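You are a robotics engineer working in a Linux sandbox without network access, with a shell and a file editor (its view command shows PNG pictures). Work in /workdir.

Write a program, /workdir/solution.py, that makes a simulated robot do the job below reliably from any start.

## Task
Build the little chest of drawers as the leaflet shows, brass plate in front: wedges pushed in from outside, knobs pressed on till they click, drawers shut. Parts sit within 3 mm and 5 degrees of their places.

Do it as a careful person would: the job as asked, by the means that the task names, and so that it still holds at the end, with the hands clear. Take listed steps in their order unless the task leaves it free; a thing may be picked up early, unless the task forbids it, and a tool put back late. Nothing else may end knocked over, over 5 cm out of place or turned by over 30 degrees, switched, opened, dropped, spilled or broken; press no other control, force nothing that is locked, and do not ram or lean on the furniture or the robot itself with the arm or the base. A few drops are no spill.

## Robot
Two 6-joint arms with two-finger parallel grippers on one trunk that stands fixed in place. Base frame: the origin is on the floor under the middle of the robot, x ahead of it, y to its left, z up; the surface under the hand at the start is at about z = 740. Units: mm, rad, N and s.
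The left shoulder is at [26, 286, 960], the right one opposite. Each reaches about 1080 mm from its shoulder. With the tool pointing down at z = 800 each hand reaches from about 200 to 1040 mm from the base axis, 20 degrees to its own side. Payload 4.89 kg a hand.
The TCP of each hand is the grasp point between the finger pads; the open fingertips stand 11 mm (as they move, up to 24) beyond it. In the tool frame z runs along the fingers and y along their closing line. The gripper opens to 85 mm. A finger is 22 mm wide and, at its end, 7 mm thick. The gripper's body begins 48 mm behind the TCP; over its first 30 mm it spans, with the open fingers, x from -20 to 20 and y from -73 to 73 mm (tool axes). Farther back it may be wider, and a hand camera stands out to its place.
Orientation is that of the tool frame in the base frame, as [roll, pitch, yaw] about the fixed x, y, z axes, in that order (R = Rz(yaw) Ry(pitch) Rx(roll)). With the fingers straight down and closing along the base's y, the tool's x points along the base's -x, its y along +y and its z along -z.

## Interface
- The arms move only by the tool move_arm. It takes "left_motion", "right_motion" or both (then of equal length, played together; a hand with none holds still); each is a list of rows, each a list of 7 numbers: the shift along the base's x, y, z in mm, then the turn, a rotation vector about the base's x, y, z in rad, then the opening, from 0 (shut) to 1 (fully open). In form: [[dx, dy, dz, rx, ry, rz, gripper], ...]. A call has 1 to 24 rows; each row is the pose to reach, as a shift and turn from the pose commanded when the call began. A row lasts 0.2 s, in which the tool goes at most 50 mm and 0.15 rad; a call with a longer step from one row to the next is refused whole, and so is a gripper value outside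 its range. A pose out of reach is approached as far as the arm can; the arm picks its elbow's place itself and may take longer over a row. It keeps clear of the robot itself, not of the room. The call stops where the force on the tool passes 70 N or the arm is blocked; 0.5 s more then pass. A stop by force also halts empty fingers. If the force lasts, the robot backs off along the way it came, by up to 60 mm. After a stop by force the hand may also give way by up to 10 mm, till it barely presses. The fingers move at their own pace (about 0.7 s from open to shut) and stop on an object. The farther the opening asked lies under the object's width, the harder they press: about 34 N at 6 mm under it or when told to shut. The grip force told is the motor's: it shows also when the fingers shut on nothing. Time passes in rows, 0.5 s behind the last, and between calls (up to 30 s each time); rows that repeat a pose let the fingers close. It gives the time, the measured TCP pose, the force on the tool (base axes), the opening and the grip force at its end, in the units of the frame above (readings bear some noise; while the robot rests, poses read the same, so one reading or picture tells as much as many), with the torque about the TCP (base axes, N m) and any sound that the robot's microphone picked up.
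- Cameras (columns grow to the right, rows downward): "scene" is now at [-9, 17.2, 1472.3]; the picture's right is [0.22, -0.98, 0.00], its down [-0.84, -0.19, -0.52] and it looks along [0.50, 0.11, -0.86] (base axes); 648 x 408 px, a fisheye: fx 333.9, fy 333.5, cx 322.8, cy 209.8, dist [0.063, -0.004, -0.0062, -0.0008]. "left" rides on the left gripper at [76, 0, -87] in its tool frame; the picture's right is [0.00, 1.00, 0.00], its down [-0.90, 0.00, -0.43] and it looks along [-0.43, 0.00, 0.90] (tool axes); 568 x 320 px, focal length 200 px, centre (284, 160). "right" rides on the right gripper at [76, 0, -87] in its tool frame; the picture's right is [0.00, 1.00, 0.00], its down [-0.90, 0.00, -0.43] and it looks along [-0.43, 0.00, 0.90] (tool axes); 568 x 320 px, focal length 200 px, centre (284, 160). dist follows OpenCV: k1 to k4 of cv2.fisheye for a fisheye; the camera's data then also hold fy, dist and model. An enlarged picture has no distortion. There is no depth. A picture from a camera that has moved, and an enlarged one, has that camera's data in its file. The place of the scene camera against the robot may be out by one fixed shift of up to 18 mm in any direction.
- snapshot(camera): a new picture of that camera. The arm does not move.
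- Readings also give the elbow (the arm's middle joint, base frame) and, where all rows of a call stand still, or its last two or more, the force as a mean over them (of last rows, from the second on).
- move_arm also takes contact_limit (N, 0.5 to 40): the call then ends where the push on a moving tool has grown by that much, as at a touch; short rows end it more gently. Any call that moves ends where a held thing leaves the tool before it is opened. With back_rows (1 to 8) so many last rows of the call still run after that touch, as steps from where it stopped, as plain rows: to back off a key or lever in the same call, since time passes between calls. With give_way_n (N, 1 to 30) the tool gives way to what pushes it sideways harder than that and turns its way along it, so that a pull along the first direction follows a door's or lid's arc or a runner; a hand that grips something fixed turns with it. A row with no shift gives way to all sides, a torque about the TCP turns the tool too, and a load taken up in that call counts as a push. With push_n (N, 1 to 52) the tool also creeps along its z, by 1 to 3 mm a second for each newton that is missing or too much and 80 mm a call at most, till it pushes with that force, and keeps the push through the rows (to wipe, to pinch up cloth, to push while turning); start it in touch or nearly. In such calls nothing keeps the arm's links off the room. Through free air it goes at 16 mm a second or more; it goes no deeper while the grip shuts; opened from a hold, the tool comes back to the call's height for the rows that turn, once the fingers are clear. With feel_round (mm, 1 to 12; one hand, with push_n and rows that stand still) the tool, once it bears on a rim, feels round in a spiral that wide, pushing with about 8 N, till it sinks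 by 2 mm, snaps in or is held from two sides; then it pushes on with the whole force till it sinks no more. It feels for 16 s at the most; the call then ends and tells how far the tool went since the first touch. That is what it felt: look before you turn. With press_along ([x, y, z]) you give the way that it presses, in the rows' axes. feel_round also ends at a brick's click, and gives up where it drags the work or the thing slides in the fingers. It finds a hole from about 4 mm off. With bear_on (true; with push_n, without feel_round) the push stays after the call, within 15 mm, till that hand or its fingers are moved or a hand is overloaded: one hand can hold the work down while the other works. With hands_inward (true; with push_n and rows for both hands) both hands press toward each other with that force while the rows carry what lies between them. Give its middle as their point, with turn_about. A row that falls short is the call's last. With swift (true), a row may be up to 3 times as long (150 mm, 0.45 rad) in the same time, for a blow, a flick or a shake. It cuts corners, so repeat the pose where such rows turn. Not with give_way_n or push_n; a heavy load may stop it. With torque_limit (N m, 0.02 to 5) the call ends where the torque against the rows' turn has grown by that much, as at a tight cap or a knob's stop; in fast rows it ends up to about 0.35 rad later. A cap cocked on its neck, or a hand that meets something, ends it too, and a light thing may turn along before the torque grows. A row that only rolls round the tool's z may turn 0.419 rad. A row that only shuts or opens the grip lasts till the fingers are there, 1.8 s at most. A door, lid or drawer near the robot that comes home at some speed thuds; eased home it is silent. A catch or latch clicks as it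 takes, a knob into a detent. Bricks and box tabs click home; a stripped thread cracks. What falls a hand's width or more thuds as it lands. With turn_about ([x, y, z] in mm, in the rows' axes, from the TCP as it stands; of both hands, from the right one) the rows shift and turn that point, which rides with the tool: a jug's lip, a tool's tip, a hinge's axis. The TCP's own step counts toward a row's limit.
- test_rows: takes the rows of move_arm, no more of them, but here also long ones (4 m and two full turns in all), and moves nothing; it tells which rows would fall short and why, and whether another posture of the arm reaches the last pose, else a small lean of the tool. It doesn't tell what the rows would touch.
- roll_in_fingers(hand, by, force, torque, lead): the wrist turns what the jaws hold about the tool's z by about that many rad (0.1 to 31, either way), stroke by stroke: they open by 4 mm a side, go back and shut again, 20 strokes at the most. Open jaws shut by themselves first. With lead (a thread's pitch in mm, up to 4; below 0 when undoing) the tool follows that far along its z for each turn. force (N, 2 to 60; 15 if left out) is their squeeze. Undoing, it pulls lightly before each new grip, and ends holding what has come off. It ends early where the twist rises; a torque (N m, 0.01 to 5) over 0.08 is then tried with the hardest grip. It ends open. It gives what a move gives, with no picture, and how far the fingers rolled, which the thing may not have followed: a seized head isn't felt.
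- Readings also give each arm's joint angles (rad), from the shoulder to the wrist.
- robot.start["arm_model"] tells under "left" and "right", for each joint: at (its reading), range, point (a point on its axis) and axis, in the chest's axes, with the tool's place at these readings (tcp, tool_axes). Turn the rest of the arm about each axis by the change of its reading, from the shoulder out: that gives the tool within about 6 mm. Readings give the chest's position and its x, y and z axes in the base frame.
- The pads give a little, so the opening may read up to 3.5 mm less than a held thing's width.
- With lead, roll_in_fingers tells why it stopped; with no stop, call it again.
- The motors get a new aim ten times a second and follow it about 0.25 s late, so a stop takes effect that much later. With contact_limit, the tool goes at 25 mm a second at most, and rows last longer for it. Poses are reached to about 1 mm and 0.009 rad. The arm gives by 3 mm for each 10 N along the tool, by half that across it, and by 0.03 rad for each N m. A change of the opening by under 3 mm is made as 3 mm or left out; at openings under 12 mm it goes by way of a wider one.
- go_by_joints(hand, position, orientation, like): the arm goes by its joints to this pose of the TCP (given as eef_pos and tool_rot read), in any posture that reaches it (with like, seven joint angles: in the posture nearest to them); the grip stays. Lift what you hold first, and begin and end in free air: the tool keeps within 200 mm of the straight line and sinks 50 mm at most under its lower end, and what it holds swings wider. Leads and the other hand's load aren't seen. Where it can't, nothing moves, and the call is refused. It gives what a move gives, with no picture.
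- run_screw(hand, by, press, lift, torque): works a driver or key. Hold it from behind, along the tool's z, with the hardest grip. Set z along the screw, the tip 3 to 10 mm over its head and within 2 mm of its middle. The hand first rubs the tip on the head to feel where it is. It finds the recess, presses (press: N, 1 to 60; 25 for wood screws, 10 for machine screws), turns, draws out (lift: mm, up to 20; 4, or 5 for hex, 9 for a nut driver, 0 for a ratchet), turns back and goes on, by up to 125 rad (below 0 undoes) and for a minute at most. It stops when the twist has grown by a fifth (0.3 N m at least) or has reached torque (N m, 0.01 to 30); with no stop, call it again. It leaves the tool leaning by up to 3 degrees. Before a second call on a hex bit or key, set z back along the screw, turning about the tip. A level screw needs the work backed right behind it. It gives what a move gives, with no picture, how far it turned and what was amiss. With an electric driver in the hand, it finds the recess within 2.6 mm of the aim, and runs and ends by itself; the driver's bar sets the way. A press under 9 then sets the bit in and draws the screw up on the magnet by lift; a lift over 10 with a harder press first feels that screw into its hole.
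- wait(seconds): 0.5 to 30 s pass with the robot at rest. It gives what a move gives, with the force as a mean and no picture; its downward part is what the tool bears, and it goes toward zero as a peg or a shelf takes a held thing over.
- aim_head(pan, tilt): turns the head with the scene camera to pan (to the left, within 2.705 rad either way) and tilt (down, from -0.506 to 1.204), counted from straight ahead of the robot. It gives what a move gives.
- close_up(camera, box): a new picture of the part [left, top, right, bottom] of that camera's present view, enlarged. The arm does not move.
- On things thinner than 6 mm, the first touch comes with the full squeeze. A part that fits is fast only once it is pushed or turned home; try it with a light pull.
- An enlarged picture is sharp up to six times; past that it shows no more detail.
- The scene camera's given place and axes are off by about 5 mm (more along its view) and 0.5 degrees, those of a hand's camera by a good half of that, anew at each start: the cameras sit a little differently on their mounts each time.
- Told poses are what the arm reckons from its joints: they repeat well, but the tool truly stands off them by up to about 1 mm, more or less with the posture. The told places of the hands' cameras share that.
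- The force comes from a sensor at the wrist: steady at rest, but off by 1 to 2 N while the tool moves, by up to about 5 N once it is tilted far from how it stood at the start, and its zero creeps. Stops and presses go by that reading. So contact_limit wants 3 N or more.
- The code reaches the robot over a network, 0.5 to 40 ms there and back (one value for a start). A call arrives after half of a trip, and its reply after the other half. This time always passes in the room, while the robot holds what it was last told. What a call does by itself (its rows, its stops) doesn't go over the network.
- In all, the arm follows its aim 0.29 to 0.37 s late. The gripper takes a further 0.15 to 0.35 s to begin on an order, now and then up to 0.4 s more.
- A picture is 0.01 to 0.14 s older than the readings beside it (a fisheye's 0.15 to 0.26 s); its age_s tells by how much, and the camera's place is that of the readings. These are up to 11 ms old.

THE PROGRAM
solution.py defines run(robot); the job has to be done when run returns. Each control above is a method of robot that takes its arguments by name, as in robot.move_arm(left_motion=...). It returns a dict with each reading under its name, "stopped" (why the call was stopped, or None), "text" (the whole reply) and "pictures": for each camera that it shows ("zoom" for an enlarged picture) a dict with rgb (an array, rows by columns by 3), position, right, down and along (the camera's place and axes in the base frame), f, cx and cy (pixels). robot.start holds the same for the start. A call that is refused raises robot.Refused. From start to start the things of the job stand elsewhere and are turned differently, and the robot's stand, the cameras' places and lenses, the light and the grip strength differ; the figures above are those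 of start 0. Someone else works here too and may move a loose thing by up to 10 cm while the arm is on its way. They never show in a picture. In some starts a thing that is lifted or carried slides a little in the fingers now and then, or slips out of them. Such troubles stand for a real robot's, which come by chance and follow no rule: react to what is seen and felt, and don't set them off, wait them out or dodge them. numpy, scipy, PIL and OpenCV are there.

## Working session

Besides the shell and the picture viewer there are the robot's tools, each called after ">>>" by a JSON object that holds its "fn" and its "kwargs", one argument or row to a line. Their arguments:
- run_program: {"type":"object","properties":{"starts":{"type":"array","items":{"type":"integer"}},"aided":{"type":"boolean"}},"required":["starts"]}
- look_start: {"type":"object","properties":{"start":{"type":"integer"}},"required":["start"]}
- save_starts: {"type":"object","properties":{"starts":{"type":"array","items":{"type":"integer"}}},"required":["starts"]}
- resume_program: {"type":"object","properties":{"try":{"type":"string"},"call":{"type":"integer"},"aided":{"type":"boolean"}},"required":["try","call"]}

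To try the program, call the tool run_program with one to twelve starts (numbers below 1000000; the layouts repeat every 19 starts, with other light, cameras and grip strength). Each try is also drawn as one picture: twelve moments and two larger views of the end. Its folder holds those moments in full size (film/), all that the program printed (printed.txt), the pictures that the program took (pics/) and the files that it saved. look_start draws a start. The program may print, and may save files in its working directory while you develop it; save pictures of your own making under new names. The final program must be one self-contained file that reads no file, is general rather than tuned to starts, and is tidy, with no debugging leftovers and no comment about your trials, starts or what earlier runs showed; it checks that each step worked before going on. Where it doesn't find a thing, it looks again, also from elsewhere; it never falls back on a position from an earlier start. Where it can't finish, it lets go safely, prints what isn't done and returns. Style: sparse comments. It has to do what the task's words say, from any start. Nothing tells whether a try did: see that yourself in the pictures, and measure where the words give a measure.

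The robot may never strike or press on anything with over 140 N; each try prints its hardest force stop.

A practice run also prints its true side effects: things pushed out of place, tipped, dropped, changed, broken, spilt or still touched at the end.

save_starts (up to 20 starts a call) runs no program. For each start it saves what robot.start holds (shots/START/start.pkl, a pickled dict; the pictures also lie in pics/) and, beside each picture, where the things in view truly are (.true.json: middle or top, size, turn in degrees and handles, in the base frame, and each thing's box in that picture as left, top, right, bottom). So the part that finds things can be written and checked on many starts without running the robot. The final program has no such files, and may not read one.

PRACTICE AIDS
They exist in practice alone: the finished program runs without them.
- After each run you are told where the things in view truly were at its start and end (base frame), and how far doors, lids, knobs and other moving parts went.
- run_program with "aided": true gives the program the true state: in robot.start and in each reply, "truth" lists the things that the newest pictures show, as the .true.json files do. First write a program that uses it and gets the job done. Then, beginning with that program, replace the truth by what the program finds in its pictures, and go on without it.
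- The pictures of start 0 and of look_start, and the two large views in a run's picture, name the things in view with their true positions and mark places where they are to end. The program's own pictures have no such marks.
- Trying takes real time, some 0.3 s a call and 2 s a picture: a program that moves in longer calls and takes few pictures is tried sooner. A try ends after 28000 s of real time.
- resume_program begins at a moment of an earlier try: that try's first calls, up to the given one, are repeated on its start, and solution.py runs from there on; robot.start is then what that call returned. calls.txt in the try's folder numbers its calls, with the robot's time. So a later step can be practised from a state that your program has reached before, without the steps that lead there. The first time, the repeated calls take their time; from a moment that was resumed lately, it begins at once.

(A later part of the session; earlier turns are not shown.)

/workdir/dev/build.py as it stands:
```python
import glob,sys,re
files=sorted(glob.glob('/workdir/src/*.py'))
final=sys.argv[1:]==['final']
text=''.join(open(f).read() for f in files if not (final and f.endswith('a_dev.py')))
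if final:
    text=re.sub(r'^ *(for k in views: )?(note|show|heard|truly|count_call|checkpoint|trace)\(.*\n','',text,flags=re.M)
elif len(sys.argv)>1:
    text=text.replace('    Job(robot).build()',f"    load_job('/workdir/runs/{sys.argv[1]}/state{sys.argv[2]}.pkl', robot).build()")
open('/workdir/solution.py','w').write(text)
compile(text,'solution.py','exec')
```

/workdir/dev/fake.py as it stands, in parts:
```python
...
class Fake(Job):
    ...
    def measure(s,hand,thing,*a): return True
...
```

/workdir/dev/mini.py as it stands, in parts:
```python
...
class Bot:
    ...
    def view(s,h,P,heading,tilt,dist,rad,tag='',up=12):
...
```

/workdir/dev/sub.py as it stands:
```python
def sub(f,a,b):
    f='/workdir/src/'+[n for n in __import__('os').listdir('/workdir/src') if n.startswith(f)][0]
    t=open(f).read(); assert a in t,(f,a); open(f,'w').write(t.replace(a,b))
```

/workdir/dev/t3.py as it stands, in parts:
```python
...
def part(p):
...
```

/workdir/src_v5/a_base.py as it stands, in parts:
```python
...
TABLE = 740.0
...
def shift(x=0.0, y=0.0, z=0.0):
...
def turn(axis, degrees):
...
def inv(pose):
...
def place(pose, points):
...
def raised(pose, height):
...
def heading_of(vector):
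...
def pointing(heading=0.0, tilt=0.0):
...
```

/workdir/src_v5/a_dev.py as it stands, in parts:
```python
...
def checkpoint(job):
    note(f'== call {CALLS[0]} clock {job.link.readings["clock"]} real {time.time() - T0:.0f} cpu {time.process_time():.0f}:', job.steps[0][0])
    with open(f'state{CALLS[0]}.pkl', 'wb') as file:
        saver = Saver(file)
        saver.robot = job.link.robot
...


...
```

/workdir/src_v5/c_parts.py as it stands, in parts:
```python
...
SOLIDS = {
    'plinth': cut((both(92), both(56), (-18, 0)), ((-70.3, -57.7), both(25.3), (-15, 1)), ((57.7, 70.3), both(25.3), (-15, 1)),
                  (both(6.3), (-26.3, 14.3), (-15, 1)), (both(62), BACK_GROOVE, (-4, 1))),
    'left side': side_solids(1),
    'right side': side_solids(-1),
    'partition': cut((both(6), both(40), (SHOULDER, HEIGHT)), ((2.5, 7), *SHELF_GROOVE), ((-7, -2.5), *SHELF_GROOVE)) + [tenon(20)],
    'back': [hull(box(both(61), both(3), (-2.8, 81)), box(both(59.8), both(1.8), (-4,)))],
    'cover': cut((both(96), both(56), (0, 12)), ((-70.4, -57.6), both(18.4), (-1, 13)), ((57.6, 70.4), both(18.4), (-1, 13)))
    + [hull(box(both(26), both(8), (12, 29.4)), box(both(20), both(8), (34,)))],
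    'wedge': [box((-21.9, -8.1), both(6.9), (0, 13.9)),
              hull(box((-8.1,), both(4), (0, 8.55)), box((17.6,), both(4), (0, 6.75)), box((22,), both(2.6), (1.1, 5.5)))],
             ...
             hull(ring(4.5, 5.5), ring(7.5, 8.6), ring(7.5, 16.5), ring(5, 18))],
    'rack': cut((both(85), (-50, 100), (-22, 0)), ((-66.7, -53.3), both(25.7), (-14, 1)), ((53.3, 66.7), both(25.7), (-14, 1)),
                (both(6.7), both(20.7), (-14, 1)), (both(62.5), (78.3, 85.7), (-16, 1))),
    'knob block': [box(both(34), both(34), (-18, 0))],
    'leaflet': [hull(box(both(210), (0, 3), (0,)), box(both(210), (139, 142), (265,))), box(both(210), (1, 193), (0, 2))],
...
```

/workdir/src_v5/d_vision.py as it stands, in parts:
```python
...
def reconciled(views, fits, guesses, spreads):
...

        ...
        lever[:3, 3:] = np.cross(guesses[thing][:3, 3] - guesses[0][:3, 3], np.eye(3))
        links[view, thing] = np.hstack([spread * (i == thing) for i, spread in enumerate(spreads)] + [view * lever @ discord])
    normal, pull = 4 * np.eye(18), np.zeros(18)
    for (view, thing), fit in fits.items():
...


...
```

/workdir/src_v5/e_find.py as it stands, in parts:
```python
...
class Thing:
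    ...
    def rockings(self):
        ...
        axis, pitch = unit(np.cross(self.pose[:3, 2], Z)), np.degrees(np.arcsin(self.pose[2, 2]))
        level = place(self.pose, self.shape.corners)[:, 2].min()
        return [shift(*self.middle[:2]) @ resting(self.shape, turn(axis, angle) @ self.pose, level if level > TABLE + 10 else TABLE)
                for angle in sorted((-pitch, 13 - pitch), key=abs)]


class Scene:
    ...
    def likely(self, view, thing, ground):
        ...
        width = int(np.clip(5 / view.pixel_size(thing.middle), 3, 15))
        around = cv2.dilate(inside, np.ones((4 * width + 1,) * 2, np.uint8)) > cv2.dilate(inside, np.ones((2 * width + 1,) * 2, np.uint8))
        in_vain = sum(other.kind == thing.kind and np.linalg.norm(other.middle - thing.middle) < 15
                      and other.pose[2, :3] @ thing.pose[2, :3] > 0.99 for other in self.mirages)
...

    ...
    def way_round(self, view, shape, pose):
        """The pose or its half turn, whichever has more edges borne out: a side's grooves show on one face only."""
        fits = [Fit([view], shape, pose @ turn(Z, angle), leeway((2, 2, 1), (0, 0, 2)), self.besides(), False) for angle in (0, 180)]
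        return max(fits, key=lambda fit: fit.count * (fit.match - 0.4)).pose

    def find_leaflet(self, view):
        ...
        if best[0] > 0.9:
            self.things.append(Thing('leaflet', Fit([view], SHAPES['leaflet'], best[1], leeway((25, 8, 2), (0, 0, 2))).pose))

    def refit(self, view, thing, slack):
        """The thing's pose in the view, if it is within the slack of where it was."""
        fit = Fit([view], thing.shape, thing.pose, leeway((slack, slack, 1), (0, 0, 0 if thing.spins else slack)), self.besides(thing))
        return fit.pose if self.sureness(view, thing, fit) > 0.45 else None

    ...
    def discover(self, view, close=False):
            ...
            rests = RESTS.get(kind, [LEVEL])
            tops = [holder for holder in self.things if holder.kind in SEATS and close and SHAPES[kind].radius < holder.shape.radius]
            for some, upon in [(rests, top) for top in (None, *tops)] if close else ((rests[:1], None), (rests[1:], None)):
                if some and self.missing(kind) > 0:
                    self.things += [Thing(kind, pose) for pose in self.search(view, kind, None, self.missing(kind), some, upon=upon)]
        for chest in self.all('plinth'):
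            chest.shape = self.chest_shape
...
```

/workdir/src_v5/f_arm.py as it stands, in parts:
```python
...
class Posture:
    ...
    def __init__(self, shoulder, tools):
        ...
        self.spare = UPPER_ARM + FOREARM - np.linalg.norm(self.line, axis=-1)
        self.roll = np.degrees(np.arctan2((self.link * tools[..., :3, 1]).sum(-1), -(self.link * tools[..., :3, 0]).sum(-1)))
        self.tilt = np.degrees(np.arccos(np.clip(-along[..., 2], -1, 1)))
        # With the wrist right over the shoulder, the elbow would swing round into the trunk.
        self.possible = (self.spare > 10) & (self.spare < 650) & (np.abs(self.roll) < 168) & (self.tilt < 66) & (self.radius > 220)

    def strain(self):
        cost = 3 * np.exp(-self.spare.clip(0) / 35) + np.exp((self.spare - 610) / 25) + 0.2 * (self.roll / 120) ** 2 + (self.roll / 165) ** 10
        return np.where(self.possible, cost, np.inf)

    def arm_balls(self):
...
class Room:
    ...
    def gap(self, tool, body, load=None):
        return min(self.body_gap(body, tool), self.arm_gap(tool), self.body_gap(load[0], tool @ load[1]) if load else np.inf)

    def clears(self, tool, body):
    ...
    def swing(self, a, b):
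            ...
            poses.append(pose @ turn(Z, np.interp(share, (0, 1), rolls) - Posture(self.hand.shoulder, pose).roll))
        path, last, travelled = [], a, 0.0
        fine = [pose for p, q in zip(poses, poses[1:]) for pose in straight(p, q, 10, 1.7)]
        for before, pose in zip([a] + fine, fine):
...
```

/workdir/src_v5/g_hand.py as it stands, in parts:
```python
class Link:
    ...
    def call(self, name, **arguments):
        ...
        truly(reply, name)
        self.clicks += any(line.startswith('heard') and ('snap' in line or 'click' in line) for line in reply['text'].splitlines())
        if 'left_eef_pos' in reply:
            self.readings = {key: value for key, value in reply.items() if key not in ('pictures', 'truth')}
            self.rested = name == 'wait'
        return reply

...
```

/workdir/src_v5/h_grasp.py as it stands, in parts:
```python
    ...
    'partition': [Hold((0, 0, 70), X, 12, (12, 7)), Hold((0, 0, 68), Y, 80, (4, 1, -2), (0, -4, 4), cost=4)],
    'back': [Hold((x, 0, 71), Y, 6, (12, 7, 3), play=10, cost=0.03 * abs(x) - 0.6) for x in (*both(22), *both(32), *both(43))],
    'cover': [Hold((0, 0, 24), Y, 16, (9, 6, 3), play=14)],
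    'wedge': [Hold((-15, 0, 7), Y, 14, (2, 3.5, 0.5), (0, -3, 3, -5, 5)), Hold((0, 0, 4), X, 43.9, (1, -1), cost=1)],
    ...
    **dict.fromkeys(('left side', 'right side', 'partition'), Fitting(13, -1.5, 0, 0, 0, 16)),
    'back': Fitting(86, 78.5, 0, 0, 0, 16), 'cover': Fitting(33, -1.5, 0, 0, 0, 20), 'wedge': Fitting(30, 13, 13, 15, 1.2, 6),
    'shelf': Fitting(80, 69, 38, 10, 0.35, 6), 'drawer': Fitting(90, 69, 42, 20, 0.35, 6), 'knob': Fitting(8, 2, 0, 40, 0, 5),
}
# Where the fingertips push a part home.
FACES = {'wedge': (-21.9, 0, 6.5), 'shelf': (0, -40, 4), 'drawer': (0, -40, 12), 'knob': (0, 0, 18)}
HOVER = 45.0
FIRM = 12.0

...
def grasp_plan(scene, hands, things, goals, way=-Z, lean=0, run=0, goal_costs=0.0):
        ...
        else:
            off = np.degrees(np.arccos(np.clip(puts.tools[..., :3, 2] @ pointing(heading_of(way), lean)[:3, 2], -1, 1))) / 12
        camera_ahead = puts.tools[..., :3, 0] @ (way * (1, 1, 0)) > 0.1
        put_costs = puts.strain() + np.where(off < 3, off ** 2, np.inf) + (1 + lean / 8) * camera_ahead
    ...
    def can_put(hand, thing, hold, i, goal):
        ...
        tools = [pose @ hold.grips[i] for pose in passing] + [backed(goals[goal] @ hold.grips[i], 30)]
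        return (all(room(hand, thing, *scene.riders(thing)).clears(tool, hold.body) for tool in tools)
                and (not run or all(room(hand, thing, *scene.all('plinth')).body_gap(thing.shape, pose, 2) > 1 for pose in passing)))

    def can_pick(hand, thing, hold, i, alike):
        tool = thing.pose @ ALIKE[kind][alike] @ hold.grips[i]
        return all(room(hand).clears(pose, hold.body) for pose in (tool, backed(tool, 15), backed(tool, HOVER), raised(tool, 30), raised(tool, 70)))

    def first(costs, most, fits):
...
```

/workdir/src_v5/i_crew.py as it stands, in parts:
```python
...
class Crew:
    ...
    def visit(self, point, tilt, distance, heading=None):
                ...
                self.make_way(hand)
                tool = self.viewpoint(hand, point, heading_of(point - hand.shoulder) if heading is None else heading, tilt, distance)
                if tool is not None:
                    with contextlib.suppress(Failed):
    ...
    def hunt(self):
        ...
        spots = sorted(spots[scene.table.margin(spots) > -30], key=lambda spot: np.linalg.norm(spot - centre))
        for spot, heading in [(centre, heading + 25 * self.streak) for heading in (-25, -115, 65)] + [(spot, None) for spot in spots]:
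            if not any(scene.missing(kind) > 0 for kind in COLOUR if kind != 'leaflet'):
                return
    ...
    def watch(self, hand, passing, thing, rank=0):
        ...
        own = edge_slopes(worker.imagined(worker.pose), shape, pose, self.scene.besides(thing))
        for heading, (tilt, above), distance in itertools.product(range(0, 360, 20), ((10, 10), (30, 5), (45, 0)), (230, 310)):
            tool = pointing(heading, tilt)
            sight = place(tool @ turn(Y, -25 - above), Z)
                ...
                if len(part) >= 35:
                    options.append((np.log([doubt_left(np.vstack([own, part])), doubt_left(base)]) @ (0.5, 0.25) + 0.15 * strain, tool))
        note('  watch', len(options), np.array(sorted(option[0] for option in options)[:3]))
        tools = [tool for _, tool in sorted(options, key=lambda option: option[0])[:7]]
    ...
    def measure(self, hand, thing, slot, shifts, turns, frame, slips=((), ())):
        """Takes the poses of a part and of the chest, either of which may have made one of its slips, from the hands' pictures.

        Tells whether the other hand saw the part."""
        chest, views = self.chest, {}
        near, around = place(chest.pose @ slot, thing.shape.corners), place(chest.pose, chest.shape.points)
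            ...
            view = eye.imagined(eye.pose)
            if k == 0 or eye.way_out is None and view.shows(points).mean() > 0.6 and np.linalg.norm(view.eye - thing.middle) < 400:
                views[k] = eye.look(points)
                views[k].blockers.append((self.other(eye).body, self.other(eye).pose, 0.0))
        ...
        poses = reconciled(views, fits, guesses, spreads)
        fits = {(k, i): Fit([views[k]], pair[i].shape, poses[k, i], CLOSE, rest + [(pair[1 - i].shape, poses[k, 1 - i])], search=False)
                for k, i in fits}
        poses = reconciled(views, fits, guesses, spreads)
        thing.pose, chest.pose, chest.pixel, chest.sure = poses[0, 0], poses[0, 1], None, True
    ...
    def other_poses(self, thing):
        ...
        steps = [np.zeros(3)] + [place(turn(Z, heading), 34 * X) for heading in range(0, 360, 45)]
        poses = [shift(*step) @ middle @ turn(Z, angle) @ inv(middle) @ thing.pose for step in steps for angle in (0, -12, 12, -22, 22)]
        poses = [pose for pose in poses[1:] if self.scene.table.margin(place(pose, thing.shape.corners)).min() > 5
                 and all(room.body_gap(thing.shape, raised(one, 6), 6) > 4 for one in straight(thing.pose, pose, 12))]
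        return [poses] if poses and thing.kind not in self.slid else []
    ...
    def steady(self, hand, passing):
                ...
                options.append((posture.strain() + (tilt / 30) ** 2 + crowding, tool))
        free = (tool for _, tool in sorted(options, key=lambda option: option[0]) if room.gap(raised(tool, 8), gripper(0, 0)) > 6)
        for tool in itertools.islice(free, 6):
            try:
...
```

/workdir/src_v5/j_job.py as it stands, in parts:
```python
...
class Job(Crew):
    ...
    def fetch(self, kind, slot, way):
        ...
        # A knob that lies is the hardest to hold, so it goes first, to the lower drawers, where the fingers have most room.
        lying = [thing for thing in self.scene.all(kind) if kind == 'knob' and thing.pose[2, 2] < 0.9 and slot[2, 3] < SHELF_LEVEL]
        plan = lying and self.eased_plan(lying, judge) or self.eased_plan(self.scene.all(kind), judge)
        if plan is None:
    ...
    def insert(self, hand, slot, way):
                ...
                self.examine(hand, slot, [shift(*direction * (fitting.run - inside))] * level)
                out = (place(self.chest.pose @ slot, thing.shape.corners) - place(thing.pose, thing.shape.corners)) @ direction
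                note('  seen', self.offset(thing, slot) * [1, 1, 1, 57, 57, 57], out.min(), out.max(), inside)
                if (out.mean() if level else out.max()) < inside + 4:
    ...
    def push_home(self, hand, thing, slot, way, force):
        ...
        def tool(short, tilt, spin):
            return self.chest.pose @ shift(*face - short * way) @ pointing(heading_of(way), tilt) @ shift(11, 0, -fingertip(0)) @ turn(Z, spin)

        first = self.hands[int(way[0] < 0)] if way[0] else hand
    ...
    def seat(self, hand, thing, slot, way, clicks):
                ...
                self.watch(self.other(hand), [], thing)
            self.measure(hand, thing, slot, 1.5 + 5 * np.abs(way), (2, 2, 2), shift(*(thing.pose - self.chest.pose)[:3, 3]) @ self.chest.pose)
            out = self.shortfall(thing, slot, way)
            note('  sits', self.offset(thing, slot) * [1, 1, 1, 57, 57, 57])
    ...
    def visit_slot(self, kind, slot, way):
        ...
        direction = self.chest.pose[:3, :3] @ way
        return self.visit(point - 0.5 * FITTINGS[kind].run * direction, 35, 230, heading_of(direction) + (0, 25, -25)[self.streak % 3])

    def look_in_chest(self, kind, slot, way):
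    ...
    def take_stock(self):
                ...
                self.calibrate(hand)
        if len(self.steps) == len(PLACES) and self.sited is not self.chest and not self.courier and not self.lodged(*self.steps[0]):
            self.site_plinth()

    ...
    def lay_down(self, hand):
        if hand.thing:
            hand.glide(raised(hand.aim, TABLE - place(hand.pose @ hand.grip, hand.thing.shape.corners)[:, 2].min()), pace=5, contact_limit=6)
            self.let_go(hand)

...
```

```bash
cd /workdir && python3 - <<'E'
import sys; sys.path.insert(0,'dev')
from sub import sub
# parts
sub('c_', """    'plinth': cut((both(92), both(56), (-18, 0)), ((-70.3, -57.7), both(25.3), (-15, 1)), ((57.7, 70.3), both(25.3), (-15, 1)),
""", """    'plinth': cut((both(92), both(56), (-18, 0)),
                  ((-70.3, -57.7), both(25.3), (-15, 1)), ((57.7, 70.3), both(25.3), (-15, 1)),
""")
sub('c_', """    'partition': cut((both(6), both(40), (SHOULDER, HEIGHT)), ((2.5, 7), *SHELF_GROOVE), ((-7, -2.5), *SHELF_GROOVE)) + [tenon(20)],
""", """    'partition': cut((both(6), both(40), (SHOULDER, HEIGHT)),
                     ((2.5, 7), *SHELF_GROOVE), ((-7, -2.5), *SHELF_GROOVE)) + [tenon(20)],
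""")
sub('c_', """    'cover': cut((both(96), both(56), (0, 12)), ((-70.4, -57.6), both(18.4), (-1, 13)), ((57.6, 70.4), both(18.4), (-1, 13)))
""", """    'cover': cut((both(96), both(56), (0, 12)),
                 ((-70.4, -57.6), both(18.4), (-1, 13)), ((57.6, 70.4), both(18.4), (-1, 13)))
""")
sub('c_', """    'rack': cut((both(85), (-50, 100), (-22, 0)), ((-66.7, -53.3), both(25.7), (-14, 1)), ((53.3, 66.7), both(25.7), (-14, 1)),
""", """    'rack': cut((both(85), (-50, 100), (-22, 0)),
                ((-66.7, -53.3), both(25.7), (-14, 1)), ((53.3, 66.7), both(25.7), (-14, 1)),
""")
# vision
sub('d_', """        links[view, thing] = np.hstack([spread * (i == thing) for i, spread in enumerate(spreads)] + [view * lever @ discord])
""", """        own = [spread * (i == thing) for i, spread in enumerate(spreads)]
        links[view, thing] = np.hstack(own + [view * lever @ discord])
""")
# find
sub('e_', """        level = place(self.pose, self.shape.corners)[:, 2].min()
        return [shift(*self.middle[:2]) @ resting(self.shape, turn(axis, angle) @ self.pose, level if level > TABLE + 10 else TABLE)
""", """        lowest = place(self.pose, self.shape.corners)[:, 2].min()
        level = lowest if lowest > TABLE + 10 else TABLE
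        return [shift(*self.middle[:2]) @ resting(self.shape, turn(axis, angle) @ self.pose, level)
""")
sub('e_', """        around = cv2.dilate(inside, np.ones((4 * width + 1,) * 2, np.uint8)) > cv2.dilate(inside, np.ones((2 * width + 1,) * 2, np.uint8))
""", """        outer, inner = (cv2.dilate(inside, np.ones((k * width + 1,) * 2, np.uint8)) for k in (4, 2))
        around = outer > inner
""")
sub('e_', """        fits = [Fit([view], shape, pose @ turn(Z, angle), leeway((2, 2, 1), (0, 0, 2)), self.besides(), False) for angle in (0, 180)]
""", """        fits = [Fit([view], shape, pose @ turn(Z, angle), leeway((2, 2, 1), (0, 0, 2)), self.besides(), search=False)
                for angle in (0, 180)]
""")
sub('e_', """            self.things.append(Thing('leaflet', Fit([view], SHAPES['leaflet'], best[1], leeway((25, 8, 2), (0, 0, 2))).pose))
""", """            fit = Fit([view], SHAPES['leaflet'], best[1], leeway((25, 8, 2), (0, 0, 2)))
            self.things.append(Thing('leaflet', fit.pose))
""")
sub('e_', """        fit = Fit([view], thing.shape, thing.pose, leeway((slack, slack, 1), (0, 0, 0 if thing.spins else slack)), self.besides(thing))
""", """        spread = leeway((slack, slack, 1), (0, 0, 0 if thing.spins else slack))
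        fit = Fit([view], thing.shape, thing.pose, spread, self.besides(thing))
""")
sub('e_', """            tops = [holder for holder in self.things if holder.kind in SEATS and close and SHAPES[kind].radius < holder.shape.radius]
""", """            tops = [holder for holder in self.things if holder.kind in SEATS and SHAPES[kind].radius < holder.shape.radius]
""")
sub('e_', """                    self.things += [Thing(kind, pose) for pose in self.search(view, kind, None, self.missing(kind), some, upon=upon)]
""", """                    poses = self.search(view, kind, count=self.missing(kind), rests=some, upon=upon)
                    self.things += [Thing(kind, pose) for pose in poses]
""")
# arm
sub('f_', """        self.roll = np.degrees(np.arctan2((self.link * tools[..., :3, 1]).sum(-1), -(self.link * tools[..., :3, 0]).sum(-1)))
""", """        link_x, link_y = ((self.link * tools[..., :3, axis]).sum(-1) for axis in (0, 1))
        self.roll = np.degrees(np.arctan2(link_y, -link_x))
""")
sub('f_', """        # With the wrist right over the shoulder, the elbow would swing round into the trunk.
        self.possible = (self.spare > 10) & (self.spare < 650) & (np.abs(self.roll) < 168) & (self.tilt < 66) & (self.radius > 220)
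""", """        self.possible = (self.spare > 10) & (self.spare < 650) & (np.abs(self.roll) < 168) & (self.tilt < 66)
        self.possible &= self.radius > 220  # with the wrist right over the shoulder, the elbow swings into the trunk
""")
sub('f_', """        cost = 3 * np.exp(-self.spare.clip(0) / 35) + np.exp((self.spare - 610) / 25) + 0.2 * (self.roll / 120) ** 2 + (self.roll / 165) ** 10
        return np.where(self.possible, cost, np.inf)
""", """        stretch = 3 * np.exp(-self.spare.clip(0) / 35) + np.exp((self.spare - 610) / 25)
        return np.where(self.possible, stretch + 0.2 * (self.roll / 120) ** 2 + (self.roll / 165) ** 10, np.inf)
""")
sub('f_', """        return min(self.body_gap(body, tool), self.arm_gap(tool), self.body_gap(load[0], tool @ load[1]) if load else np.inf)
""", """        load_gap = self.body_gap(load[0], tool @ load[1]) if load else np.inf
        return min(self.body_gap(body, tool), self.arm_gap(tool), load_gap)
""")
sub('f_', "        path, last, travelled = [], a, 0.0\n", "        path, last = [], a\n")
# hand
sub('g_', """        self.clicks += any(line.startswith('heard') and ('snap' in line or 'click' in line) for line in reply['text'].splitlines())
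""", """        sounds = [line for line in reply['text'].splitlines() if line.startswith('heard')]
        self.clicks += any('snap' in sound or 'click' in sound for sound in sounds)
""")
sub('g_', """            self.readings = {key: value for key, value in reply.items() if key not in ('pictures', 'truth')}
            self.rested = name == 'wait'
""", """            self.readings, self.rested = reply, name == 'wait'
""")
sub('a_dev', """    with open(f'state{CALLS[0]}.pkl', 'wb') as file:
""", """    job.link.readings = {key: value for key, value in job.link.readings.items() if key not in ('pictures', 'truth')}
    with open(f'state{CALLS[0]}.pkl', 'wb') as file:
""")
# grasp
sub('h_', """    'back': [Hold((x, 0, 71), Y, 6, (12, 7, 3), play=10, cost=0.03 * abs(x) - 0.6) for x in (*both(22), *both(32), *both(43))],
""", """    'back': [Hold((x, 0, 71), Y, 6, (12, 7, 3), cost=0.03 * abs(x) - 0.6) for x in (*both(22), *both(32), *both(43))],
""")
sub('h_', """    'back': Fitting(86, 78.5, 0, 0, 0, 16), 'cover': Fitting(33, -1.5, 0, 0, 0, 20), 'wedge': Fitting(30, 13, 13, 15, 1.2, 6),
    'shelf': Fitting(80, 69, 38, 10, 0.35, 6), 'drawer': Fitting(90, 69, 42, 20, 0.35, 6), 'knob': Fitting(8, 2, 0, 40, 0, 5),
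""", """    'back': Fitting(86, 78.5, 0, 0, 0, 16),
    'cover': Fitting(33, -1.5, 0, 0, 0, 20),
    'wedge': Fitting(30, 13, 13, 15, 1.2, 6),
    'shelf': Fitting(80, 69, 38, 10, 0.35, 6),
    'drawer': Fitting(90, 69, 42, 20, 0.35, 6),
    'knob': Fitting(8, 2, 0, 40, 0, 5),
""")
sub('h_', """            off = np.degrees(np.arccos(np.clip(puts.tools[..., :3, 2] @ pointing(heading_of(way), lean)[:3, 2], -1, 1))) / 12
""", """            wished = pointing(heading_of(way), lean)[:3, 2]
            off = np.degrees(np.arccos(np.clip(puts.tools[..., :3, 2] @ wished, -1, 1))) / 12
""")
sub('h_', """        return (all(room(hand, thing, *scene.riders(thing)).clears(tool, hold.body) for tool in tools)
                and (not run or all(room(hand, thing, *scene.all('plinth')).body_gap(thing.shape, pose, 2) > 1 for pose in passing)))
""", """        if not all(room(hand, thing, *scene.riders(thing)).clears(tool, hold.body) for tool in tools):
            return False
        return not run or all(room(hand, thing, *scene.all('plinth')).body_gap(thing.shape, pose, 2) > 1 for pose in passing)
""".replace("        return not run or all(room(hand, thing, *scene.all('plinth')).body_gap(thing.shape, pose, 2) > 1 for pose in passing)\n",
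"""        beside_chest = room(hand, thing, *scene.all('plinth'))
        return not run or all(beside_chest.body_gap(thing.shape, pose, 2) > 1 for pose in passing)
"""))
sub('h_', """        return all(room(hand).clears(pose, hold.body) for pose in (tool, backed(tool, 15), backed(tool, HOVER), raised(tool, 30), raised(tool, 70)))
""", """        passing = tool, backed(tool, 15), backed(tool, HOVER), raised(tool, 30), raised(tool, 70)
        return all(room(hand).clears(pose, hold.body) for pose in passing)
""")
# crew
sub('i_', """                tool = self.viewpoint(hand, point, heading_of(point - hand.shoulder) if heading is None else heading, tilt, distance)
""", """                towards = heading_of(point - hand.shoulder) if heading is None else heading
                tool = self.viewpoint(hand, point, towards, tilt, distance)
""")
sub('i_', """        for spot, heading in [(centre, heading + 25 * self.streak) for heading in (-25, -115, 65)] + [(spot, None) for spot in spots]:
""", """        first = [(centre, heading + 25 * self.streak) for heading in (-25, -115, 65)]
        for spot, heading in first + [(spot, None) for spot in spots]:
""")
sub('i_', """        for heading, (tilt, above), distance in itertools.product(range(0, 360, 20), ((10, 10), (30, 5), (45, 0)), (230, 310)):
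""", """        leans = (10, 10), (30, 5), (45, 0)
        for heading, (tilt, above), distance in itertools.product(range(0, 360, 20), leans, (230, 310)):
""")
sub('i_', """                    options.append((np.log([doubt_left(np.vstack([own, part])), doubt_left(base)]) @ (0.5, 0.25) + 0.15 * strain, tool))
""", """                    doubt = np.log([doubt_left(np.vstack([own, part])), doubt_left(base)]) @ (0.5, 0.25)
                    options.append((doubt + 0.15 * strain, tool))
""")
sub('i_', '''        """Takes the poses of a part and of the chest, either of which may have made one of its slips, from the hands' pictures.

        Tells whether the other hand saw the part."""
''', '''        """Takes the poses of a part and of the chest from the hands' pictures; tells whether the other hand saw the part.

        Either of the two may have made one of its slips."""
''')
sub('i_', """            if k == 0 or eye.way_out is None and view.shows(points).mean() > 0.6 and np.linalg.norm(view.eye - thing.middle) < 400:
""", """            in_sight = view.shows(points).mean() > 0.6 and np.linalg.norm(view.eye - thing.middle) < 400
            if k == 0 or in_sight and eye.way_out is None:
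""")
sub('i_', """        fits = {(k, i): Fit([views[k]], pair[i].shape, poses[k, i], CLOSE, rest + [(pair[1 - i].shape, poses[k, 1 - i])], search=False)
                for k, i in fits}
""", """        for k, i in fits:
            others = rest + [(pair[1 - i].shape, poses[k, 1 - i])]
            fits[k, i] = Fit([views[k]], pair[i].shape, poses[k, i], CLOSE, others, search=False)
""")
sub('i_', """        poses = [shift(*step) @ middle @ turn(Z, angle) @ inv(middle) @ thing.pose for step in steps for angle in (0, -12, 12, -22, 22)]
""", """        poses = [shift(*step) @ middle @ turn(Z, angle) @ inv(middle) @ thing.pose
                 for step in steps for angle in (0, -12, 12, -22, 22)]
""")
sub('i_', """        free = (tool for _, tool in sorted(options, key=lambda option: option[0]) if room.gap(raised(tool, 8), gripper(0, 0)) > 6)
""", """        options.sort(key=lambda option: option[0])
        free = (tool for _, tool in options if room.gap(raised(tool, 8), gripper(0, 0)) > 6)
""")
# job
sub('j_', """        lying = [thing for thing in self.scene.all(kind) if kind == 'knob' and thing.pose[2, 2] < 0.9 and slot[2, 3] < SHELF_LEVEL]
""", """        lower_knob = kind == 'knob' and slot[2, 3] < SHELF_LEVEL
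        lying = [thing for thing in self.scene.all(kind) if lower_knob and thing.pose[2, 2] < 0.9]
""")
sub('j_', """                out = (place(self.chest.pose @ slot, thing.shape.corners) - place(thing.pose, thing.shape.corners)) @ direction
""", """                corners = thing.shape.corners
                out = (place(self.chest.pose @ slot, corners) - place(thing.pose, corners)) @ direction
""")
sub('j_', """            return self.chest.pose @ shift(*face - short * way) @ pointing(heading_of(way), tilt) @ shift(11, 0, -fingertip(0)) @ turn(Z, spin)
""", """            tips = self.chest.pose @ shift(*face - short * way) @ pointing(heading_of(way), tilt)
            return tips @ shift(11, 0, -fingertip(0)) @ turn(Z, spin)
""")
sub('j_', """            self.measure(hand, thing, slot, 1.5 + 5 * np.abs(way), (2, 2, 2), shift(*(thing.pose - self.chest.pose)[:3, 3]) @ self.chest.pose)
""", """            frame = shift(*(thing.pose - self.chest.pose)[:3, 3]) @ self.chest.pose
            self.measure(hand, thing, slot, 1.5 + 5 * np.abs(way), (2, 2, 2), frame)
""")
sub('j_', """        return self.visit(point - 0.5 * FITTINGS[kind].run * direction, 35, 230, heading_of(direction) + (0, 25, -25)[self.streak % 3])
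""", """        heading = heading_of(direction) + (0, 25, -25)[self.streak % 3]
        return self.visit(point - 0.5 * FITTINGS[kind].run * direction, 35, 230, heading)
""")
sub('j_', """        if len(self.steps) == len(PLACES) and self.sited is not self.chest and not self.courier and not self.lodged(*self.steps[0]):
""", """        bare = len(self.steps) == len(PLACES)
        if bare and self.sited is not self.chest and not self.courier and not self.lodged(*self.steps[0]):
""")
sub('j_', """            hand.glide(raised(hand.aim, TABLE - place(hand.pose @ hand.grip, hand.thing.shape.corners)[:, 2].min()), pace=5, contact_limit=6)
""", """            lowest = place(hand.pose @ hand.grip, hand.thing.shape.corners)[:, 2].min()
            hand.glide(raised(hand.aim, TABLE - lowest), pace=5, contact_limit=6)
""")
E
python3 dev/build.py final && python3 dev/lint.py | head -6; (timeout 250 python3 dev/t22.py 3 > /tmp/new22.txt 2>&1 &); timeout 200 python3 dev/fake.py 5 > /tmp/new5.txt 2>&1; diff /tmp/ref5.txt /tmp/new5.txt; cat /tmp/new22.txt
```

```text
undefined []
attrs never read []
long Counter({120: 40})
trailing [] triple blank []
comments:
   # Axes as in the finished chest: x to the right, y to the back, z up, from the middle of the plinth's top.
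6c6
< rows 2787 calls 368 cpu 54
---
> rows 2787 calls 368 cpu 63
3 missing {} [] margin 57 phantoms [] 27.9
```

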